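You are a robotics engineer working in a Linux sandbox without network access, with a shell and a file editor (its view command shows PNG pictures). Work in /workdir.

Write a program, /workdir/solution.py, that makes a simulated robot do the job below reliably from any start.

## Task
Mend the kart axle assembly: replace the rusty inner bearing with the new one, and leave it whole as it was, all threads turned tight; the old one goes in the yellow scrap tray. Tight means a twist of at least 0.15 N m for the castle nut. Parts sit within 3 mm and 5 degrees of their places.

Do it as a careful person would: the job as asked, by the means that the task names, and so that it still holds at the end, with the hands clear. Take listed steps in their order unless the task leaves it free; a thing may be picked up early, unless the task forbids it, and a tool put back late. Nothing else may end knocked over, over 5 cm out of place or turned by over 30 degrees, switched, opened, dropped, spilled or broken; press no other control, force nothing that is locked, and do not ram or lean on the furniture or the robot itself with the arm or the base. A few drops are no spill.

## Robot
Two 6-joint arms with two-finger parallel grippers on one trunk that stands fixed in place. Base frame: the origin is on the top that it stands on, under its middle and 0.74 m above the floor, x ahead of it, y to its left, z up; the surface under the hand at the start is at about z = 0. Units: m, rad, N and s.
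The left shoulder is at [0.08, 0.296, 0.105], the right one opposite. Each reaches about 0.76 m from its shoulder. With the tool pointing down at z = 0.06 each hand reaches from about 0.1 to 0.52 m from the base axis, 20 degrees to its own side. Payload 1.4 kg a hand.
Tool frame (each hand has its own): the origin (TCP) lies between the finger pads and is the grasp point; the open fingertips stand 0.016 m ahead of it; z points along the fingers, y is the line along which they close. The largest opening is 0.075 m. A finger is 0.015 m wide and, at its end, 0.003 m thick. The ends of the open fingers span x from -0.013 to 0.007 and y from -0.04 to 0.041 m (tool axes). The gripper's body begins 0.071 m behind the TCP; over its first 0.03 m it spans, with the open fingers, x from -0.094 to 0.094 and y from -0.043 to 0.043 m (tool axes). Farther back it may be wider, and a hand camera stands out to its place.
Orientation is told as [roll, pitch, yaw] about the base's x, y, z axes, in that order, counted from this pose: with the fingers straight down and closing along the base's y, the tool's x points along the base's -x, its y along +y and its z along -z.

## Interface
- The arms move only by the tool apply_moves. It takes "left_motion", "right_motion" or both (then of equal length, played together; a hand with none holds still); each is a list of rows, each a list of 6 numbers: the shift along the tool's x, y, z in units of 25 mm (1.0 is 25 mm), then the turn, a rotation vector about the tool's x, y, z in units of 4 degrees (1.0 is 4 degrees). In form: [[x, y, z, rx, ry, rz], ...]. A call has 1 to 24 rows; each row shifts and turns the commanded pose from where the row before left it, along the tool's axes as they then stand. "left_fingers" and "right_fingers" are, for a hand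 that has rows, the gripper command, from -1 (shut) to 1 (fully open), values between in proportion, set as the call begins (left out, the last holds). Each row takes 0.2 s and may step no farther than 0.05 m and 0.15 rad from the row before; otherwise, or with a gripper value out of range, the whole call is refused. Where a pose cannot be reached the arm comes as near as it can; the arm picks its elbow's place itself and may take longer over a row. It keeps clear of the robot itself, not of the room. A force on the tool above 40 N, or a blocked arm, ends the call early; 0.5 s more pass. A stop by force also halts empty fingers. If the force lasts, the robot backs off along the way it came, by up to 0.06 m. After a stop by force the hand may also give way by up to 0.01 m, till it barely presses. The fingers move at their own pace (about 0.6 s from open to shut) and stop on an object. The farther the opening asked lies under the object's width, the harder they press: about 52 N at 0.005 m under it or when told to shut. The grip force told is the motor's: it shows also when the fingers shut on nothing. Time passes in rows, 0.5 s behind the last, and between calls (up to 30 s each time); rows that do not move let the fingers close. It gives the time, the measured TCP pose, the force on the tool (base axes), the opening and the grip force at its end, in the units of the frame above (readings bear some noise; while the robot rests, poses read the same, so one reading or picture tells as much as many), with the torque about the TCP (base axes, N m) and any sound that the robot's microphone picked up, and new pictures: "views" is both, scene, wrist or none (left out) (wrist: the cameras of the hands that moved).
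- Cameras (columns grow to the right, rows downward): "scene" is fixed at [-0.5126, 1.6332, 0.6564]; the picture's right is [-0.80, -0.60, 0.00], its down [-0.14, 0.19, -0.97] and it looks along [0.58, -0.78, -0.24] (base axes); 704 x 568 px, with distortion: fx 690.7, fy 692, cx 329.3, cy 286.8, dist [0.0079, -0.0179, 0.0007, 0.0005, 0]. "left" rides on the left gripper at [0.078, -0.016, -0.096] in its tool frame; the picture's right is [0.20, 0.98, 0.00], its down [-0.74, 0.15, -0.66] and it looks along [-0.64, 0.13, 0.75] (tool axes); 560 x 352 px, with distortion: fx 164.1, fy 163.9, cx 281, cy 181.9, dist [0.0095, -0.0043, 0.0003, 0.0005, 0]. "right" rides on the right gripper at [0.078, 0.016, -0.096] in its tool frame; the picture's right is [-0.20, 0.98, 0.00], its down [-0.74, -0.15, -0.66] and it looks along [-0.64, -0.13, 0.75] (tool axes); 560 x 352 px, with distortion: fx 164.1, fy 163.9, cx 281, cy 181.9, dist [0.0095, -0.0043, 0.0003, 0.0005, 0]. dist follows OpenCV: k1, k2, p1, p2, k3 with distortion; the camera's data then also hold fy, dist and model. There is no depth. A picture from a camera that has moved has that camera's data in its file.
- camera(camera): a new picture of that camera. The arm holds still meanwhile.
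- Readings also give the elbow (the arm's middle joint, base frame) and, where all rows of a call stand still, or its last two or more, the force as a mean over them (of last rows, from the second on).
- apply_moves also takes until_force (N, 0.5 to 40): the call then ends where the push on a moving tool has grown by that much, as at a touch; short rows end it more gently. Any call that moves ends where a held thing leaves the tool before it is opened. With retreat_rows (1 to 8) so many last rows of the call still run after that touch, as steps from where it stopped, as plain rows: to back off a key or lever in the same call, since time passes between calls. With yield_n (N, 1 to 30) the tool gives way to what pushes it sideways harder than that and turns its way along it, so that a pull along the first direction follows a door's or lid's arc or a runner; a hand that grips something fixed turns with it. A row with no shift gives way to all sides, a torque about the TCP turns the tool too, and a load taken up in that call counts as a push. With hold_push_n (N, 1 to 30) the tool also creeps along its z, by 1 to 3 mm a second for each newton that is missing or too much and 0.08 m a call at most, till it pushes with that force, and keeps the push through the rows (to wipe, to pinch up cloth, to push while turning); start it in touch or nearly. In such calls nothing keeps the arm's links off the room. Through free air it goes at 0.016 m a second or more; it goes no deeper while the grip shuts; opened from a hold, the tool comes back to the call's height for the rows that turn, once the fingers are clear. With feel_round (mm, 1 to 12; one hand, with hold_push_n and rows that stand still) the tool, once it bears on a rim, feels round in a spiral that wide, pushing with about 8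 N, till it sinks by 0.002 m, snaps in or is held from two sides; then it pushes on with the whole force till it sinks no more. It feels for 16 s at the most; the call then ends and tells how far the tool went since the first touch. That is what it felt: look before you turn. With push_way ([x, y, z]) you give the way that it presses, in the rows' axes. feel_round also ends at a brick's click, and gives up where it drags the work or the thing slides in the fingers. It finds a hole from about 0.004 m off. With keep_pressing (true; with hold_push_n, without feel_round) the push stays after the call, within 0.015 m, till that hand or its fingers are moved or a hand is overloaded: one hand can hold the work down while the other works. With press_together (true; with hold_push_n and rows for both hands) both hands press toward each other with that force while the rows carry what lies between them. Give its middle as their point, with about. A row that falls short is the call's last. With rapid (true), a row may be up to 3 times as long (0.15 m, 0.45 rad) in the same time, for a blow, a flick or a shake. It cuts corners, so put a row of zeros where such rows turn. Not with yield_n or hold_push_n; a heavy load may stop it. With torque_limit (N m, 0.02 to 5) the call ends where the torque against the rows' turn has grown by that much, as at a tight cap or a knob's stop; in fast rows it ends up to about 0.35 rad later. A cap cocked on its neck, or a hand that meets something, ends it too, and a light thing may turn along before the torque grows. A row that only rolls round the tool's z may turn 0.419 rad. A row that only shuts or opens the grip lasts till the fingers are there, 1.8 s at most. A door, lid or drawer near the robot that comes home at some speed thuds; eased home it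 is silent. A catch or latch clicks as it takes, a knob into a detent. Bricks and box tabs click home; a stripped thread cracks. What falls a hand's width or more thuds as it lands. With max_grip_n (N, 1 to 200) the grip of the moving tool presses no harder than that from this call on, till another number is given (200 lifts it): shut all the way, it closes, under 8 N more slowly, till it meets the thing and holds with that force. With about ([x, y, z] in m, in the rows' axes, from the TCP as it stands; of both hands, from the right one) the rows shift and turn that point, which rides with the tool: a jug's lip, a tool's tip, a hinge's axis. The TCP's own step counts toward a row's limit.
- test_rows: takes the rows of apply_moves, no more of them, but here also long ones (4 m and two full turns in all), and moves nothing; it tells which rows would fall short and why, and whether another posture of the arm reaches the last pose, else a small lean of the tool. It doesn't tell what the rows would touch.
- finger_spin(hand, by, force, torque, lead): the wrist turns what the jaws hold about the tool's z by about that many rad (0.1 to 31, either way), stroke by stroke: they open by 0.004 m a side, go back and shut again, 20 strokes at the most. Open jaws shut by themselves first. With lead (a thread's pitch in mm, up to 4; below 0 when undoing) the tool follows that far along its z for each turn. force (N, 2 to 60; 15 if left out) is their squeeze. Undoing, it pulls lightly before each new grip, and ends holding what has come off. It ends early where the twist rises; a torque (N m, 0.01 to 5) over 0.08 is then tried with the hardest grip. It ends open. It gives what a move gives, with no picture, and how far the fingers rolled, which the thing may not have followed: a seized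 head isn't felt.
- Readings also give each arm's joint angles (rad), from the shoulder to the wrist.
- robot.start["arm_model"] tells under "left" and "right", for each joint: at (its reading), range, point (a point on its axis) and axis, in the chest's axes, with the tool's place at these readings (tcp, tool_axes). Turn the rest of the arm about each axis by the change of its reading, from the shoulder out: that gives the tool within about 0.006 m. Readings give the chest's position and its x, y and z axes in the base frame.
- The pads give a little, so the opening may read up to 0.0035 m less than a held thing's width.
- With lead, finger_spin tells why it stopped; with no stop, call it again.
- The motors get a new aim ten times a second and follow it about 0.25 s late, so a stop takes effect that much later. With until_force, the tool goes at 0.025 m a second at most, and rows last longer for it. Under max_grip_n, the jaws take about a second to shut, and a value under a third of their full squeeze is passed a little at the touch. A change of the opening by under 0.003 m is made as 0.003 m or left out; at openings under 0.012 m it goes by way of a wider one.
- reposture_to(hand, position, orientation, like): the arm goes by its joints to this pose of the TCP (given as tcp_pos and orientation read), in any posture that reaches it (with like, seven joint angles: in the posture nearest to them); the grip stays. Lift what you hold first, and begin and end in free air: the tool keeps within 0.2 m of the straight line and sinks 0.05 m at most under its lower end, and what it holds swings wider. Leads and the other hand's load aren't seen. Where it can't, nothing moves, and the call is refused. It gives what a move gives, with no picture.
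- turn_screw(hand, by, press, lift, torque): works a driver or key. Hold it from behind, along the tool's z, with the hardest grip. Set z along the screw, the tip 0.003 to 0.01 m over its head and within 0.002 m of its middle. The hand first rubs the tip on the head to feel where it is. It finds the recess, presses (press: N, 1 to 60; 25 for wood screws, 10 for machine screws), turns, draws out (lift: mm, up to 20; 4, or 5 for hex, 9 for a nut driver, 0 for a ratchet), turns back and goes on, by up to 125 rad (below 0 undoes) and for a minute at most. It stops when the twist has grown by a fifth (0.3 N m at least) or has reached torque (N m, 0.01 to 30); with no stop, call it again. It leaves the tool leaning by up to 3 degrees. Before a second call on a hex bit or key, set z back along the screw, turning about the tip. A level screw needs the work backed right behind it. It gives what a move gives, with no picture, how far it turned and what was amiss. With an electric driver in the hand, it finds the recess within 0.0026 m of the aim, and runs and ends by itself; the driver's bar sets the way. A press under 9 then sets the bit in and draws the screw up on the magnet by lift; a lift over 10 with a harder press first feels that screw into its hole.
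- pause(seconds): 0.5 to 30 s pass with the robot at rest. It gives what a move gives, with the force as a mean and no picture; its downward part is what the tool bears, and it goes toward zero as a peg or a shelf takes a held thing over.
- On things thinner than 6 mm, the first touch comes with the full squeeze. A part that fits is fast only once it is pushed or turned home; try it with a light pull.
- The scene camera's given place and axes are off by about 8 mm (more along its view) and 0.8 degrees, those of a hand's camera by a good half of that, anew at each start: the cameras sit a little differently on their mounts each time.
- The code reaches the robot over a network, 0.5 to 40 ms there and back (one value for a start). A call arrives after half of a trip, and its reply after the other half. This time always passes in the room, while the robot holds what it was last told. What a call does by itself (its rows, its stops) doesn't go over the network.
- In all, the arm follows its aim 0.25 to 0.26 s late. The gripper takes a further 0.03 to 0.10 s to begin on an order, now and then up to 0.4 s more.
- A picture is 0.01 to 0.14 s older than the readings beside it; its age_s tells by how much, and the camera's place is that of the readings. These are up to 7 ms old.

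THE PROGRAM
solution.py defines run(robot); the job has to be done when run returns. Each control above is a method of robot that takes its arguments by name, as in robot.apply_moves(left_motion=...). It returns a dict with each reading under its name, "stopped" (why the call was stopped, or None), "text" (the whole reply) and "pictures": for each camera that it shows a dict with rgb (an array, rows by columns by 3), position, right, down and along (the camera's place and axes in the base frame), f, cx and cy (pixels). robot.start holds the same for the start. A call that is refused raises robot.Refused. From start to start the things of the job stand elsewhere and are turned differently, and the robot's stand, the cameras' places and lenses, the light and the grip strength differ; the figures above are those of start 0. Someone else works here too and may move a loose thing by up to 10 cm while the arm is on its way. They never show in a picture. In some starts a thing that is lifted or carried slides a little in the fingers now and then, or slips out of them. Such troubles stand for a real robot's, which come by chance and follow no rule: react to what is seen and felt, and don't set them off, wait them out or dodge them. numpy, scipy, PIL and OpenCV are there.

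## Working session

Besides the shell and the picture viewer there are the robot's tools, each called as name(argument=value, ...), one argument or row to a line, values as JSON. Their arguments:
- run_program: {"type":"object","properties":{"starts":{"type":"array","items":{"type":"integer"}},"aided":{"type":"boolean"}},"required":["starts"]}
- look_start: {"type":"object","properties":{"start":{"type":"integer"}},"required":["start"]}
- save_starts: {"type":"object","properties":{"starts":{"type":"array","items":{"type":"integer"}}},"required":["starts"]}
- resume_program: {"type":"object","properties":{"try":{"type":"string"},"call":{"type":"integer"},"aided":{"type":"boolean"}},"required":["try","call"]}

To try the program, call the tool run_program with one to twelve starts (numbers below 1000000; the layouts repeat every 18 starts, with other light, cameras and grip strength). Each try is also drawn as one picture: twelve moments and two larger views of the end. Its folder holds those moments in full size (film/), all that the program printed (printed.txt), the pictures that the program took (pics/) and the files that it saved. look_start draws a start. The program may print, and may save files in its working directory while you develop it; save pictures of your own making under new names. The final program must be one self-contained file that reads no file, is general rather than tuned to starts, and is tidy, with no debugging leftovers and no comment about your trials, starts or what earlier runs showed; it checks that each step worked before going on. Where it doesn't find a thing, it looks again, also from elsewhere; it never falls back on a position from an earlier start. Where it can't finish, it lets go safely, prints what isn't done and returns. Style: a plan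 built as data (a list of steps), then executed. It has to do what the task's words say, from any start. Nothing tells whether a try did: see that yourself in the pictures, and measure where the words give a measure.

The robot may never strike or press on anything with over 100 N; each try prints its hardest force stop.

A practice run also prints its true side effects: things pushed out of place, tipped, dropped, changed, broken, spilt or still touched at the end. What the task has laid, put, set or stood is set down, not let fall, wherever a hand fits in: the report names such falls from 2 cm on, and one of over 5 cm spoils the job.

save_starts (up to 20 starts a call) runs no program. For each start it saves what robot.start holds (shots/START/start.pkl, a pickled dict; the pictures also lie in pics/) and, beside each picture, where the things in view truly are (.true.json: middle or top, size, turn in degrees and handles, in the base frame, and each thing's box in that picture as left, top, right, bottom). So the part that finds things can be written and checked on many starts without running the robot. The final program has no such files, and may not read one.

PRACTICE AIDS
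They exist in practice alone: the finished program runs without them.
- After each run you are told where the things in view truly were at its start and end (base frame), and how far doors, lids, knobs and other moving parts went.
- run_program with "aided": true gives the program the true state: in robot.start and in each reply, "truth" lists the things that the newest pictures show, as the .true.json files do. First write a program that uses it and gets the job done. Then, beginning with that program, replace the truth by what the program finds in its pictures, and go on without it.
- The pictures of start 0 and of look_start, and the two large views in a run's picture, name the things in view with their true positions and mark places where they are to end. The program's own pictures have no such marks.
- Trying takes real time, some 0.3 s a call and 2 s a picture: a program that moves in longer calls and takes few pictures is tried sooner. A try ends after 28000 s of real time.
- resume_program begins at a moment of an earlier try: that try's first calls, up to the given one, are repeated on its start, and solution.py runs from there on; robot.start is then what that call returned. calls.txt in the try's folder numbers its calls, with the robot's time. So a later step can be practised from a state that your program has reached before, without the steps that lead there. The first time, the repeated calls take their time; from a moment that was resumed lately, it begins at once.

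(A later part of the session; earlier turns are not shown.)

```bash
cd /workdir; sed -n 960,1380p solution.py
```

```text
            self.place(view)
        return share > 0.6


# ---------------------------------------------------------------- what is where

TABLE = lattice(0.35, 0.01, *FLAT)


class Bench:
    """What is known of the things on the table."""

    def __init__(self):
        self.turn = 0.0         # of the base plate
        self.mounted = [OLD, SPACER, HUB, OUTER, COLLAR, NUT, CAP]
        self.lying = {}         # where the other parts were last known to be
        self.laid = {}          # the hand, yaw and lean with which they were set down, if they have not stirred
        self.fallen = set()     # parts that were lost at some time
        self.axes = defaultdict(lambda: UP)     # the way in which each part's top points
        self.undone = 0.0       # how far the nut is up its thread
        self.flats = 0.0        # a yaw at which the jaws meet the nut's flats
        self.studs = 0.0        # the bearing of the hub's studs as they were found
        self.tray, self.tray_share = None, 0.0
        self.bare = np.zeros(len(TABLE))    # how much more often each cell showed wood than something unknown
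        self.heaps = []         # the unknown things, as thin drums

    def seat(self, part):
        return UP * (part.seat + (self.undone if part is NUT else 0.0))

    def top(self):
        return max([AXLE_TIP] + [self.seat(part)[2] + part.height for part in self.mounted])

    def tilt(self, part):
        """Quarter turns by which a part is from upright."""
        return round(1 - self.axes[part][2])

    def hold(self, part):
        """The height of the fingertips that take a loose part; a flat one that may not stand upright is taken at its bottom."""
        if self.tilt(part) == 1:
            return min(part.hold, part.radius - 0.006)
        return 0.001 if part.height < 0.02 and (self.tilt(part) or self.is_on_plate(part)) else part.hold

    def off_plate(self, point):
        """The level step to a point from the nearest one of the base plate."""
        plate = spin(UP * self.turn)
        return at(point - plate @ np.clip(point @ plate, -PLATE_HALF, PLATE_HALF), 0.0)

    def ground(self, part, point):
        """The face under a part at a point: the table, the base plate, or a slope from one to the other."""
        out, radius = self.off_plate(point), min(step[0] for step in part.steps)
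        beyond = np.linalg.norm(out)
        slope = PLATE_TOP / (radius + beyond) * (beyond < radius - 0.003)
        return Pose(at(point, slope * radius), spin(np.cross(UP, unit(out)) * slope * (beyond > 0.001)))

    def is_on_plate(self, part):
        return part in self.lying and self.lying[part][2] > 0

    def drums(self, *ignored):
        """The axle, the parts, the tray and the base plate as upright drums."""
        places = {**{part: self.seat(part) for part in self.mounted}, **self.lying}
        drums = AXLE + [drum for part, place in places.items() if part not in ignored for drum in part.drums(place)]
        if self.tray is not None and "tray" not in ignored:
            drums += [(*(0.55 * self.tray.mean(0) + 0.45 * corner)[:2], 0.04, 0, TRAY_TOP) for corner in self.tray]
        if "plate" not in ignored:
            tiles = (np.mgrid[:4, :4].reshape(2, -1).T - 1.5) * PLATE_HALF / 2 @ spin(UP * self.turn).T[:2, :2]
            drums += [(*tile, 0.022, 0, PLATE_TOP) for tile in tiles]
        return drums

    def outline(self, eye):
        return stand_outline(eye, self.turn, self.drums("plate"), HUB in self.mounted)

    def put(self, part, point):
        """Notes that a part lies at a point or, without one, that it is on the axle."""
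        self.remove(part)
        if point is None:
            self.mounted.append(part)
            self.axes[part] = UP
        else:
            self.lying[part] = at(point, PLATE_TOP * (np.linalg.norm(self.off_plate(point)) < part.radius))

    def remove(self, part):
        self.mounted = [other for other in self.mounted if other is not part]
        self.lying.pop(part, None)
        self.laid.pop(part, None)

    def note_part(self, view, part):
        """Looks for a part in a picture; tells whether it was found."""
        hint, covers = self.lying.get(part), self.drums(part, *["tray", "plate"] * (part is OLD))
        found = find_part(view, part, covers, self.heaps, hint, [Pose()] + part.on_side() * (part in self.fallen), self.ground)
        if found:
            place, axis = found
            self.axes[part] = axis if axis @ self.axes[part] > -0.5 else -axis
            if part not in self.laid or np.linalg.norm(place - hint) > 0.0035:
                self.put(part, place)
        return bool(found)

    def note_tray(self, view):
        """Looks for the tray in a picture; tells whether it was seen well."""
        share, corners = find_tray(view, self.drums("tray", OLD))
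        if max(0.3, min(self.tray_share, 0.7)) < share < 1.2:
            self.tray, self.tray_share = corners, share
            return share > 0.7
        return False

    def note_unknown(self, views, robot_drums):
        """Maps what is neither wood nor a known thing, and takes it to be heaps with steep sides."""
        self.bare = np.zeros(len(TABLE))
        for view in views:
            pixels = view.project(TABLE)
            seen = view.shows(pixels) & ~hidden(view.pose.p, TABLE, self.drums() + robot_drums, 0.008)
            self.bare += seen * (2 * view.sample(view.coloured("wood"), pixels[None])[0] - 1)
        unknown = binary_opening((self.bare < -1.5).reshape(math.isqrt(len(TABLE)), -1), np.ones((2, 2)))
        depths = distance_transform_edt(unknown, 0.01).ravel()
        self.heaps = [(*cell[:2], 0.002, 0, min(0.015 + 2.5 * depth, 0.27)) for cell, depth in zip(TABLE, depths) if depth]

    def is_bare(self, point, radius):
        distance = np.linalg.norm(TABLE - point, axis=1)
        return (self.bare[distance < radius + 0.005] > 0).mean() > 0.9 and (self.bare[distance < 0.065] < 0).mean() < 0.06

    def is_in_tray(self, part):
        return part in self.lying and cv2.pointPolygonTest(np.float32(self.tray[:, :2]), tuple(self.lying[part][:2]), True) > 0.01


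# ---------------------------------------------------------------- the job

# Places from which the base plate is measured: ahead of the axle, inward of it, height, yaw and lean.
VIEWPOINTS = [(-0.06, 0, 0.19, 0, 0.25), (0.01, 0, 0.19, 0, 0.3), (-0.02, 0.08, 0.17, -0.6, 0.15), (-0.02, -0.08, 0.17, 0.7, 0.15),
              (-0.09, -0.09, 0.06, 0, 0.3), (-0.09, 0, 0.12, 0, 0), (0, 0, 0.17, 0, 0.35)]
# Places from which the table is searched, and the place of an idle hand: distance from the foot, inward bearing, height, lean.
LOOKOUTS = [(0.21, 0.8, 0.22, 0.15), (0.21, 0.45, 0.22, 0.1), (0.21, 1.15, 0.22, 0.1), (0.32, 0.45, 0.19, 0.3), (0.33, 0.95, 0.19, 0.3)]
REST = (0.2, 0.0, 0.33, 0.9)
# Turns of the hand away from the line to its foot, best first.
TURNS = [0, 0.3, -0.3, 0.6, -0.6, 0.9, -0.9, 1.2, -1.2, 1.5, -1.5]
# Leans with which a part is merely shifted on the table.
ANY_LEANS = [0.3, 0.0, 0.55, 0.75, -0.3, -0.6]
# Heights at which parts stop on the axle when they are upside down.
UPSIDE_DOWN_SEATS = {CAP: AXLE_TIP, OUTER: HUB.seat + HUB.height}
SIXTH = math.pi / 3


class Job:
    """The steps of the repair. Each can be begun again after a mishap."""

    def __init__(self, robot):
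        self.hands = [Hand(robot, "right"), Hand(robot, "left")]    # the one nearer the axle first
        self.hand = None
        self.bench = Bench()
        self.reserved = np.zeros((0, 3))    # room that parked parts should leave free
        self.survey = []                    # the first pictures of the table
        self.missing = None                 # a part that is lost and not yet found again
        self.cramped = None                 # the hand that last had no room to tip a part

    # Getting about

    def robot_drums(self):
        right, left = (hand.foot() for hand in self.hands)
        mast = (right + left) / 2 - [0.06, 0, 0]
        return [(*right[:2], 0.055, 0, 0.15), (*left[:2], 0.055, 0, 0.15), (*mast[:2], 0.05, 0, 0.05), (*mast[:2], 0.04, 0, 0.095),
                (mast[0] - 0.015, mast[1], 0.022, 0, 1.0)]

    def swing(self, goal, opening=None):
        """Swings the hand about its foot toward a pose, high enough to clear all that is known."""
        hand, drums = self.hand, np.array(self.bench.drums() + self.bench.heaps)
        start, end = hand.polar(hand.pose()), hand.polar(goal)
        way = np.linspace(start, end, 2 + int(np.linalg.norm((end - start) * [1, 0.33, 1, 0.16, 0.16]) / 0.02))
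        width = max(hand.width, opening or 0.0)
        heights = [stop[2] + overlap(hand.bulk(hand.posed(*stop), width), drums, 0.015) for stop in way]
        highs = maximum_filter1d(heights, 3)
        way[:, 2] = np.minimum(np.maximum.accumulate(highs), np.maximum.accumulate(highs[::-1])[::-1])
        poses = [hand.posed(*stop) for stop in way] + [Pose(at(goal.p, heights[-1]), goal.R)]
        hand.bias, hand.snapped = np.r_[UP * np.clip(-hand.lag(), 0.0, 0.012), 0, 0, 0], False
        hand.move(*map(hand.stretched, poses), opening=opening)

    def travel(self, goal, opening=None):
        self.swing(goal, opening)
        if math.hypot(*goal.minus(self.hand.pose())[:2]) > 0.03:
            raise Mishap("the arm was stopped on its way")

    def stand_at(self, place):
        distance, inward, z, lean = place
        self.swing(self.hand.posed(distance, inward * self.hand.inward, z, 0.0, lean), OPEN)

    def rest(self):
        self.stand_at(LOOKOUTS[0])
        self.stand_at(REST)
        self.hand = None

    def wake(self, hand):
        """Makes this the working hand."""
        if self.hand is not hand:
            if self.hand:
                self.rest()
            self.hand = hand
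            self.stand_at(LOOKOUTS[0])

    def use(self, hand):
        self.wake(hand)
        if not hand.calibrated:
            self.calibrate()

    def has_room(self, hand, pose, part, *ignored):
        """Whether a hand, opened for a part, can come down to a pose."""
        points, above = hand_points(pose, part.gap), pose.shifted(UP * 0.06)
        return (not overlap(points, self.bench.drums(part, *ignored) + self.robot_drums() + self.bench.heaps, 0.006)
                and not hand.has_spurned(pose) and hand.reaches(pose, above)
                and (hand is not self.hand or hand.is_allowed(above, pose)))

    # Looking

    def calibrate(self):
        """Measures the working hand against the base plate from several sides."""
        hand, views = self.hand, []
        for ahead, inward, z, turn, lean in VIEWPOINTS:
            yaw = hand.radial(ORIGIN)
            point = ahead * heading(yaw) + inward * hand.inward * heading(yaw + math.pi / 2) + z * UP
            place = hand.polar(Pose(point, aim(yaw + turn * hand.inward, lean)))
            pose = hand.posed(max(place[0], 0.21), *place[1:])
            if overlap(hand_points(pose, OPEN), self.robot_drums(), 0.005):
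                continue
            self.swing(pose, OPEN)
            if not hand.seat_known:
                hand.learn_seat()
            view = hand.picture()
            if hand.sight(view, self.bench.outline) or (not views and self.find_turn(view)):
                views.append(view)
        if len(views) < 4 or not hand.seat_known:
            hand.forget(hand.calibration.origin.p)
            raise Mishap("the base plate was not seen well enough")
        hand.calibrated = True
        return views

    def find_turn(self, view):
        """Tries the base plate at other angles, unless a hand has measured it already."""
        if not any(hand.calibrated for hand in self.hands):
            for self.bench.turn in np.radians([15, -15, 30, -30, 45, 0]):
                if self.hand.sight(view, self.bench.outline):
                    return True
        return False

    def views_of_table(self, hint=None):
        """Pictures from above a place, then from ever more places, by either hand."""
        for hand in sorted(self.hands, key=lambda hand: hand is not self.hand):
            self.use(hand)
            if hint is not None:
                distance, radial = hand.polar(Pose(hint))[:2]
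                for aside in (0.0, 0.25, -0.25):
                    inward = np.clip(radial * hand.inward + aside, 0.3, 1.3)
                    self.stand_at((np.clip(distance - 0.02, 0.21, 0.42), inward, 0.16, 0.15))
                    yield hand.picture()
            for place in LOOKOUTS:
                self.stand_at(place)
                yield hand.picture()

    def locate(self, part):
        """Searches for a part; one that was lost at the axle may be on it."""
        hint = self.bench.lying.get(part)
        at_axle = hint is not None and np.linalg.norm(hint) < 0.05
        if at_axle and (self.feels_on_axle(part) if part is COLLAR else self.sees_on_axle(part)):
            self.bench.put(part, None)
        elif not any(self.bench.note_part(view, part) for view in self.views_of_table(hint)):
            if not (at_axle and self.feels_on_axle(part)):
                raise Mishap(f"the {part.name} was not found") if hint is None else Lost(part, hint)
            self.bench.put(part, None)

    def sees_on_axle(self, part):
        self.swing(self.hand.stretched(grasp(ORIGIN, AXLE_TIP + 0.035, self.hand.radial(ORIGIN), 0.3)))
        return shows_on_axle(self.sight(), part, self.bench.seat(part))

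    def feels_on_axle(self, part):
        lean = self.use_for_axle(self.axle_leans(part))
        hand, yaw = self.hand, self.hand.radial(ORIGIN)
        self.hover_over_axle(part, yaw, lean)
        with suppress(Mishap):
            self.grip_on_axle(part, yaw, lean)
        felt = hand.load and hand.let_go()
        self.withdraw()
        return bool(felt)

    def locate_tray(self):
        hint = None if self.bench.tray is None else self.bench.tray.mean(0)
        self.bench.tray_share = 0.0
        if not any(self.bench.note_tray(view) for view in self.views_of_table(hint)):
            raise Mishap("the scrap tray was not found")

    # Choosing how to hold and where to put

    def nut_swing(self, hand, lean):
        """The two yaws between which a hand can work the nut, if there are any."""
        radial = hand.radial(ORIGIN)
        for span in (2 * SIXTH, SIXTH):
            for low in sorted(self.bench.flats + SIXTH * np.arange(-4, 4), key=lambda low: abs(low + span / 2 - radial))[:2]:
                poses = [grasp(ORIGIN, z, yaw, lean) for z in (NUT.seat, AXLE_TIP + 0.02) for yaw in (low, low + span / 2, low + span)]
                if hand.reaches(*poses) and not any(overlap(hand_points(pose, NUT.gap), self.robot_drums(), 0.01) for pose in poses):
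                    return low, low + span
        return None

    def axle_leans(self, part):
        """For each hand that can take a part off the axle and put it on, the leans with which it can."""
        leans = {}
        for hand, lean in product(self.hands, part.lean + np.arange(0, 0.65 - part.lean, 0.1)):
            poses = [grasp(ORIGIN, z + part.hold, hand.radial(ORIGIN), lean) for z in (part.seat, AXLE_TIP + 0.03)]
            if self.nut_swing(hand, lean) if part is NUT else hand.reaches(*poses):
                leans.setdefault(hand, []).append(lean)
        return leans or {self.hands[0]: [part.lean]}

    def choose_grip(self, part, point, leans, *ignored):
        """A hand, a yaw and one of that hand's leans with room at a point of the table, if there are any."""
        bench, plate = self.bench, ["plate"] if point[2] >= PLATE_TOP else []
        grips = [grip for grip in [bench.laid.get(part)] if grip and grip[0] in leans]
        for hand in leans:
            grips += [(hand, hand.radial(point) + turn, lean) for turn, lean in product(TURNS, leans[hand])]
        if bench.tilt(part) == 1:
            along = [bearing(sign * bench.axes[part]) for sign in (-1, 1)]
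            grips = [(hand, yaw, lean) for yaw in along for hand in leans for lean in leans[hand]] + grips * len(plate)
        for hand, yaw, lean in grips:
            if self.has_room(hand, grasp(point, point[2] + bench.hold(part), yaw, lean), part, *ignored, *plate):
                return hand, yaw, lean
        return None

    def tray_spot(self):
        return at(self.bench.tray.mean(0), TRAY_FLOOR)

    def free_spot(self, suits):
        """A place near the axle where the hand can set its load down, if possible one that suits, and the hand's yaw there; or None."""
        hand, load, drums = self.hand, self.hand.load, self.bench.drums()
        spots = [spot for spot in lattice(0.3, 0.02, *FLAT) if spot[0] < 0.125 and 0.2 < np.linalg.norm(spot - hand.foot()) < 0.48
                 and 0.1 < hand.radial(spot) * hand.inward < 1.5 and self.bench.is_bare(spot, load.part.radius)
                 and not overlap(spot + circle(load.part.radius, 0.0, 20), drums, 0.02)]
        choices = sorted(product(spots, TURNS[:7] if load.is_ready else TURNS), key=lambda c: np.linalg.norm(c[0]) + 0.07 * abs(c[1]))
        for choosy, (spot, turn) in product((True, False), choices):
            yaw = hand.radial(spot) + turn
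            poses = [load.tool(spot, yaw)] + [grasp(spot, 0.005, yaw, TIPPING_LEANS[0])] * (choosy and load.tilt > 0)
            if (not any(overlap(hand_points(pose, load.part.gap), drums, 0.012) for pose in poses)
                    and (not choosy or (not overlap(self.reserved, load.part.drums(spot), 0.015) and suits(spot)))
                    and all(self.has_room(hand, pose, load.part) for pose in poses)):
                return spot, yaw
        return None

    # Taking and setting down

    def pick_up(self, part, leans):
        """Takes a part from the table; where the given leans have no room, it or a neighbour is shifted first."""
        lying = self.bench.lying
        for _ in range(3):
            if self.lift(part, leans):
                return
            place = lying[part]
            near = sorted(lying, key=lambda other: np.linalg.norm(lying[other] - place))
            near = [other for other in near[:3] if np.linalg.norm(lying[other] - place) < 0.15]
            shifted = next((other for other in near if self.lift(other, dict.fromkeys(self.hands, ANY_LEANS))), None)
            if shifted is None:
                break
            if shifted is part:
                self.park(lambda spot: self.bench.tilt(part) == 1 or self.choose_grip(part, spot, leans))
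            else:
                self.park(lambda spot: np.linalg.norm(spot - place) > 0.15)
            self.bench.laid.pop(shifted, None)
        for hand in self.hands:
            hand.spurned.clear()
        raise Lost(part, lying[part])

    def lift(self, part, leans):
        """Lifts a part after a close look at it, or a second look from elsewhere; tells whether there was room."""
        bench, confirmed = self.bench, False
        for _ in range(8):
            point, axis = bench.lying[part], bench.axes[part]
            grip = self.choose_grip(part, point, leans)
            if grip is None:
                return False
            hand, yaw, lean = grip
            if hand is not self.hand or not hand.calibrated:
                self.use(hand)
                leans = {hand: leans[hand], **leans}
                continue
            hand.spurned.append(grasp(point, point[2] + bench.hold(part), yaw, lean))
            self.travel(grasp(point, part.height + 0.04, yaw, lean), part.gap)
            seen = bench.note_part(hand.picture(), part)
            if (seen or confirmed) and np.linalg.norm(bench.lying[part] - point) < 0.006 and axis @ bench.axes[part] > 0.97:
                self.close_on(part, bench.lying[part], yaw, lean)
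                hand.spurned.pop()
                return True
            hand.spurned.pop()
            if not seen:
                self.locate(part)
                confirmed = np.linalg.norm(bench.lying[part] - point) < 0.006
        raise Mishap(f"the {part.name} could not be approached")

    def close_on(self, part, point, yaw, lean):
        """Grips a part where it lies; for a flat one the fingertips feel for the ground first."""
        hand, bench, flat = self.hand, self.bench, self.bench.hold(part) < 0.003
        pose = grasp(point, point[2] + (0.0 if flat else bench.hold(part)), yaw, lean)
        hand.go(grasp(point, point[2] + part.height + 0.005, yaw, lean), 0.001)
        depth = 0.007 * flat
        left = hand.lower(pose.shifted(-UP * depth)) - depth
        if left > 0.0045:
            raise Mishap(f"the fingers met something beside the {part.name}")
        hand.trim(pose.shifted(UP * left), tries=4)
        try:
            hand.take(part, point + UP * left * flat, bench.is_on_plate(part))
        except Lost:
            if part is OUTER and part in bench.fallen:     # upside down, it offers the fingers its narrow end
                bench.axes[part] = -bench.axes[part]
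            raise
        hand.load.tilt = bench.tilt(part)
        bench.remove(part)
        hand.rise(0.025, 0.01)

    def set_down(self, point, yaw):
        """Stands the load on the table or in the tray, lets go and looks whether it stands there."""
        hand, load, part = self.hand, self.hand.load, self.hand.load.part
        hand.spurned.append(load.tool(point, yaw))
        self.travel(load.tool(point + UP * 0.035, yaw))
        hand.go(load.tool(point + UP * 0.022, yaw), 0.002, 3)
        if hand.lower(load.tool(point - UP * 0.01, yaw)) > 0.024 and not load.balked:
            load.balked = True
            raise Mishap(f"the {part.name} met something on the way down")
        hand.spurned.pop()
        self.bench.put(part, hand.load_place())
        self.bench.axes[part] = (UP, -heading(yaw), -UP)[load.tilt]
        hand.let_go()
        hand.rise(part.height - part.hold + 0.04)
```

```bash
cd /workdir; sed -n 1380,1772p solution.py
```

```text
        hand.rise(part.height - part.hold + 0.04)
        if load.is_ready:
            self.bench.laid[part] = hand, yaw, load.lean
            if not self.bench.note_part(hand.picture(), part):
                raise Lost(part, point)

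    def park(self, suits=lambda spot: True):
        """Sets the load down at a free place; a toppled one is tipped, if the grip and the room allow it."""
        hand, load = self.hand, self.hand.load
        if load.tilt and load.lean > 0.5 and not load.askew:
            hand.load = load.tipped()
            place = self.free_spot(lambda spot: True)
            if place:
                return self.set_down(*place)
            hand.load, self.cramped = load, hand
        place = self.free_spot(suits)
        if not place:
            raise Mishap(f"there is no free place for the {load.part.name}")
        self.set_down(*place)

    def hover_over_axle(self, part, yaw, lean):
        self.travel(grasp(ORIGIN, self.bench.top() + 0.02, yaw, lean), part.gap)
        return self.sight()

    def sight(self):
        view = self.hand.picture()
        self.hand.sight(view, self.bench.outline)
        return view

    def use_for_axle(self, leans):
        """Makes the first of these hands the working one; gives its best lean."""
        self.use(next(iter(leans)))
        return leans[self.hand][0]

    def take_off(self, part, leans):
        """Takes the topmost part off the axle."""
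        lean = self.use_for_axle(leans)
        hand, yaw = self.hand, self.hand.radial(ORIGIN)
        if part is NUT:
            yaw = self.unscrew(lean)
        else:
            self.hover_over_axle(part, yaw, lean)
            self.grip_on_axle(part, yaw, lean)
        self.bench.remove(part)
        clear = hand.load.tool(UP * (self.bench.top() + 0.022), yaw)
        hand.bias[2] = 0.0
        hand.move(clear, step=0.007)
        if clear.p[2] - hand.pose().p[2] > 0.02:
            hand.move(hand.pose())
            self.bench.put(hand.let_go(), None)
            raise Mishap(f"the {part.name} does not come off")

    def grip_on_axle(self, part, yaw, lean):
        """Grips the topmost part; for the thin collar the fingertips feel for the bearing under it first."""
        hand, depth = self.hand, 0.007 * (part is COLLAR)
        pose = grasp(ORIGIN, part.seat + part.hold, yaw, lean)
        hand.go(grasp(ORIGIN, part.seat + part.height + 0.006, yaw, lean), 0.0015, 3)
        left = hand.lower(pose.shifted(-UP * depth)) - depth
        if left > 0.004:
            raise Mishap(f"the fingers met something above the {part.name}")
        hand.trim(pose.shifted(UP * (left if depth else max(left, 0.0))), 0.0007, 4)
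        hand.take(part, self.bench.seat(part) + UP * (left + part.hold) * bool(depth))

    def offer(self, seat, yaw, slack=0.004):
        """Lowers the load over the axle to a seat, feeling round wherever it is stopped short; gives its offset there."""
        hand, load, offset = self.hand, self.hand.load, ORIGIN
        self.travel(load.tool(UP * (self.bench.top() + 0.018), yaw))
        hand.go(load.tool(UP * (self.bench.top() + 0.006), yaw), 0.0008, 5)
        for _ in range(4):
            left = hand.lower(load.tool(offset + UP * (seat - 0.006), yaw)) - 0.006
            if left < slack:
                return offset
            if not hand.feel_round(offset + UP * (seat + left), yaw):
                break
            offset = at(hand.load_place(), 0.0)
        hand.move(load.tool(UP * (self.bench.top() + 0.022), yaw), step=0.007)
        if load.part in self.bench.fallen and abs(seat + left - UPSIDE_DOWN_SEATS.get(load.part, math.inf)) < 0.006:
            load.tilt = 2
        raise Mishap(f"the {load.part.name} does not go on")

    def withdraw(self):
        self.hand.rise(self.bench.top() + 0.04 - self.hand.pose().p[2])

    def leave_on_axle(self, part):
        """Takes the open hand away and looks whether the part has stayed."""
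        self.bench.put(part, None)
        self.withdraw()
        if not shows_on_axle(self.sight(), part, self.bench.seat(part)):
            self.bench.put(part, ORIGIN)
            self.locate(part)
        if part not in self.bench.mounted:
            raise Mishap(f"the {part.name} did not stay on the axle")

    # The castle nut

    def nut_pose(self, yaw, lean, pull=0.0):
        return grasp(ORIGIN, NUT.seat + max(NUT.hold, self.bench.undone - 0.001) + pull, yaw, lean)

    def stroke(self, start, end, lean, pull=0.0, step=0.14, **options):
        """Turns the hand about the axle."""
        yaws = np.linspace(start, end, 1 + math.ceil(abs(end - start) / step))[1:]
        return self.hand.move(*(self.nut_pose(yaw, lean, pull) for yaw in yaws), **options)

    def grip_nut(self, lean, end):
        """Turns the open jaws to one end of their swing and grips the nut by its flats; gives the swing."""
        hand, widths = self.hand, []
        swing = self.nut_swing(hand, lean) or (self.bench.flats, self.bench.flats + SIXTH)
        inward = (swing[1 - end] - swing[end]) / abs(swing[1] - swing[0])
        for yaw in swing[end] + inward * SIXTH * np.arange(3) / 3:
            self.close_on_nut(yaw, lean)
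            if not widths and hand.width < NUT.width + 0.0008:
                return swing
            widths.append(hand.width * np.exp(6j * yaw))
            hand.let_go()
        self.bench.flats = np.angle(-sum(widths)) / 6
        swing = self.nut_swing(hand, lean) or (self.bench.flats, self.bench.flats + SIXTH)
        self.close_on_nut(swing[end], lean)
        return swing

    def close_on_nut(self, yaw, lean):
        hand = self.hand
        self.stroke(attitude(hand.pose())[0], yaw, lean)
        hand.trim(self.nut_pose(yaw, lean), 0.001, 2)
        hand.take(NUT, self.bench.seat(NUT))

    def nut_is_loose(self, yaw, lean):
        """Pulls lightly at the nut."""
        hand = self.hand
        before = hand.pose().p[2]
        hand.move(self.nut_pose(yaw, lean, 0.011), step=0.005)
        if hand.pose().p[2] - before > 0.0035:
            return True
        hand.move(self.nut_pose(yaw, lean), step=0.01)
        return False

    def unscrew(self, lean):
        """Turns the nut till it comes off; gives the yaw at which the hand holds it."""
        hand, bench = self.hand, self.bench
        swing = self.nut_swing(hand, lean)
        if swing is None:
            raise Mishap("no hand can turn the castle nut")
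        self.hover_over_axle(NUT, swing[0], lean)
        hand.go(self.nut_pose(swing[0], lean), 0.001, 3)
        turned = 0.0
        while turned < 9 * math.tau:
            low, high = self.grip_nut(lean, 0)
            self.stroke(low, high + 0.01, lean, 0.002)
            turned += high - low
            bench.undone = min(THREAD, bench.undone + PITCH * (high - low) / math.tau)
            if bench.undone > THREAD - 0.0011 and self.nut_is_loose(high, lean):
                bench.undone = THREAD
                return high
            hand.let_go()
        raise Mishap("the castle nut does not come off")

    def screw_on(self):
        """Sets the nut on its thread and turns it till it is tight."""
        hand, bench, lean = self.hand, self.bench, self.hand.load.lean
        low, high = self.nut_swing(hand, lean) or (bench.flats, bench.flats + SIXTH)
        self.offer(NUT.seat + THREAD, high, 0.0025)
        bench.undone, travel = THREAD, 0.0
        bench.put(NUT, None)
        while travel < THREAD + 2.5 * PITCH:
            ran = self.stroke(high, low, lean, -0.002, 0.05 if bench.undone < 0.0016 else 0.14, torque_limit=0.3)
            yaw = attitude(hand.pose())[0]
            travel += PITCH * (high - yaw) / math.tau
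            bench.undone = max(0.0, THREAD - travel)
            tight = not ran and self.tighten(yaw, lean)
            hand.move(self.nut_pose(attitude(hand.pose())[0], lean))
            hand.let_go()
            if tight and bench.undone < 0.002:
                bench.undone = 0.0
                return
            if tight:
                raise Mishap("the castle nut jams before it is down")
            low, high = self.grip_nut(lean, 1)
        raise Mishap("the castle nut does not get tight")

    def tighten(self, yaw, lean):
        """Twists on by degrees; tells whether the nut holds against a firm twist."""
        for twist in np.radians(np.arange(1, 9)):
            self.hand.move(self.nut_pose(yaw - twist, lean))
            if self.hand.reading("ft_torque")[2] > 0.5:
                return True
        return False

    # The steps

    def draw_back(self):
        """Takes both hands toward the trunk, away from what stands beside them."""
        for self.hand in self.hands:
            pose = self.hand.pose()
            self.hand.move(pose.shifted(-0.07 * unit(at(pose.p, 0.0))))
            self.hand.move(self.hand.posed(0.21, 0.3 * self.hand.inward, 0.21, 0.0, 0.25))
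        self.hand = None

    def find_assembly(self):
        """Finds the hub, gives it to the nearer hand and measures that hand against it."""
        self.bench = Bench()
        for hand in self.hands:
            hand.forget(ORIGIN)
        for place in LOOKOUTS[:3]:
            sightings = []
            for self.hand in self.hands:
                self.stand_at(place)
                sightings += [(self.hand, point) for point in candidates(self.hand.picture(), HUB, HUB.seat)[:1]]
            if sightings:
                break
        else:
            raise Mishap("the hub was not found")
        main, hub = min(sightings, key=lambda seen: np.linalg.norm(seen[1] - seen[0].foot()))
        self.hands.sort(key=lambda hand: hand is not main)
        for hand in self.hands:
            hand.forget(-hub)
        self.hand = self.hands[1]
        self.rest()
        self.wake(main)
        self.survey = self.calibrate()
        self.hands[1].forget(at(main.foot() - main.chain.points[0], 0.0))
        self.bench.flats = self.bench.turn
        self.bench.studs = find_studs(self.survey, self.bench.drums())

    def find_supplies(self):
        """Finds the new bearing and the tray, and keeps the hands' room at both free of parked parts."""
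        bench = self.bench
        for view in self.survey:
            bench.note_tray(view)
        any(bench.note_part(view, NEW) for view in self.survey)
        bench.note_unknown(self.survey, self.robot_drums())
        if NEW not in bench.lying:
            self.locate(NEW)
        if bench.tray is None:
            self.locate_tray()
        bench.note_unknown(self.survey, self.robot_drums())
        self.use(self.hands[0])
        for part, point, ignored in ((NEW, bench.lying[NEW], ()), (OLD, self.tray_spot(), ("tray",))):
            grip = self.choose_grip(part, point, self.axle_leans(part), *bench.mounted, *ignored)
            if grip:
                self.reserved = np.vstack([self.reserved, hand_points(grasp(point, point[2], *grip[1:]), part.gap)])

    def fetch(self, part, leans=None):
        """Gets a part into a hand, upright and with a fresh grip."""
        for _ in range(5):
            if self.hand.load:
                self.park()
            take = self.take_off if part in self.bench.mounted else self.pick_up
            tipping = {hand: TIPPING_LEANS[:1] for hand in self.hands if hand is not self.cramped}
            take(part, tipping if self.bench.tilt(part) else leans or self.axle_leans(part))
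            if self.hand.load.is_ready:
                return
        raise Mishap(f"the {part.name} does not stand up")

    def set_aside(self, part):
        if part in self.bench.mounted or self.bench.tilt(part) or self.bench.is_on_plate(part):
            self.fetch(part)
        if self.hand.load:
            self.park()

    def scrap(self, part):
        bench = self.bench
        if not bench.is_in_tray(part):
            leans = self.axle_leans(part)
            grip = self.choose_grip(part, self.tray_spot(), leans, "tray")
            self.fetch(part, grip and {grip[0]: [lean for lean in leans[grip[0]] if lean >= grip[2]]})
            self.carry_to_tray()
        if not bench.is_in_tray(part):
            raise Mishap(f"the {part.name} is not in the tray")
        bench.remove(part)

    def carry_to_tray(self):
        """Takes a fresh look at the tray and stands the load in its middle."""
        hand = self.hand
        for back in (0.05, 0.09, 0.02):
            spot = self.tray_spot()
            self.travel(hand.load.tool(spot - back * heading(hand.radial(spot)) + UP * 0.08, hand.radial(spot)))
            if self.bench.note_tray(hand.picture()):
                return self.set_down(self.tray_spot(), hand.radial(self.tray_spot()))
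        self.park()
        self.locate_tray()
        raise Mishap("the scrap tray was not where it had been")

    def mount(self, part):
        self.fetch(part)
        self.offer(part.seat, self.hand.radial(ORIGIN))
        self.leave_on_axle(self.hand.let_go())

    def align(self, part):
        """Turns the hub back on the axle till its studs stand as they did."""
        lean = self.use_for_axle(self.axle_leans(part))
        hand, yaw = self.hand, self.hand.radial(ORIGIN)
        for tolerance in np.radians([1.8, 2.2, 2.6, 3, 3.5, 4]):
            studs = find_studs([self.hover_over_axle(part, yaw, lean)], self.bench.drums())
            turned = sum(other.turned[part] for other in self.hands)
            error = np.clip(math.remainder(self.bench.studs + turned - studs, math.pi / 2) - turned, -0.7, 0.7)
            if abs(error) < tolerance:
                return
            self.grip_on_axle(part, yaw - error / 2, lean)
            hand.go(Pose(ORIGIN, spin(UP * error)) * hand.pose(), 0.001, 3)
            hand.let_go()
            self.withdraw()
        raise Mishap("the hub does not stand as it did")

    def screw(self, part):
        self.fetch(part)
        self.screw_on()
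        self.leave_on_axle(part)

    def press(self, part):
        self.fetch(part)
        hand, yaw = self.hand, self.hand.radial(ORIGIN)
        offset = self.offer(part.seat, yaw)
        if not hand.snapped:
            hand.lower(hand.load.tool(offset + UP * (part.seat - 0.006), yaw), 0.046)
        if not hand.snapped:
            raise Mishap(f"the {part.name} does not snap home")
        self.leave_on_axle(hand.let_go())

    def lift_clear(self):
        hand = self.hand
        if hand.load and hand.load.part in self.bench.mounted:
            hand.let_go()
        point = hand.pose().p
        if math.hypot(*point[:2]) < 0.03:
            self.withdraw()
        elif point[2] < 0.12:
            hand.rise(0.04)

    def recover(self, problem):
        """Lifts the hand clear after a mishap, and searches for a part that is lost."""
        if isinstance(problem, Lost):
            self.bench.put(problem.part, problem.place)
            self.bench.fallen.add(problem.part)
            self.missing = problem.part
        if self.hand:
            self.lift_clear()
        if self.missing:
            self.locate(self.missing)
            self.missing = None

    def stand_down(self):
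        """Sets down what is still held and takes the hand away."""
        if self.hand:
            self.lift_clear()
            if self.hand.load:
                self.park()
            self.rest()


PLAN = [
    ("draw the hands back", Job.draw_back),
    ("find the axle assembly", Job.find_assembly),
    ("find the new bearing and the scrap tray", Job.find_supplies),
    ("pull off the dust cap", Job.set_aside, CAP),
    ("unscrew the castle nut", Job.set_aside, NUT),
    ("lift off the collar", Job.set_aside, COLLAR),
    ("lift out the outer bearing", Job.set_aside, OUTER),
    ("lift off the hub", Job.set_aside, HUB),
    ("lift off the spacer", Job.set_aside, SPACER),
    ("put the rusty bearing in the scrap tray", Job.scrap, OLD),
    ("fit the new bearing", Job.mount, NEW),
    ("fit the spacer", Job.mount, SPACER),
    ("fit the hub", Job.mount, HUB),
    ("turn the hub as it was", Job.align, HUB),
    ("fit the outer bearing", Job.mount, OUTER),
    ("fit the collar", Job.mount, COLLAR),
    ("screw the castle nut tight", Job.screw, NUT),
    ("press on the dust cap", Job.press, CAP),
    ("take the hands clear", Job.stand_down),
]


def attempt(job, robot, action, *arguments):
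    """Does a step, again after a mishap; gives None or what went wrong last."""
    problem = None
    for _ in range(6):
        try:
            if problem:
                job.recover(problem)
            action(job, *arguments)
            return None
        except (Mishap, robot.Refused) as error:
            problem = error
    return problem


def run(robot):
    job = Job(robot)
    for index, (_, action, *arguments) in enumerate(PLAN):
        problem = attempt(job, robot, action, *arguments)
        if problem:
            attempt(job, robot, Job.stand_down)
            print(f"Stopped: {problem}. Not done: " + "; ".join(step[0] for step in PLAN[index:]))
            return
```

```bash
cd /workdir; cp solution.py dev/final_c.py; mkdir -p dev/v_c; cp dev/p1.py dev/p2.py dev/p2b.py dev/p2c.py dev/p3.py dev/p4.py dev/v_c/; grep -n "truth\|dbg\|open(\|STOP_AT" solution.py; python3 -m pyflakes solution.py 2>/dev/null; md5sum solution.py
```

```text
49b24be4cb4e7ca945fce82e161cac3d  solution.py
```

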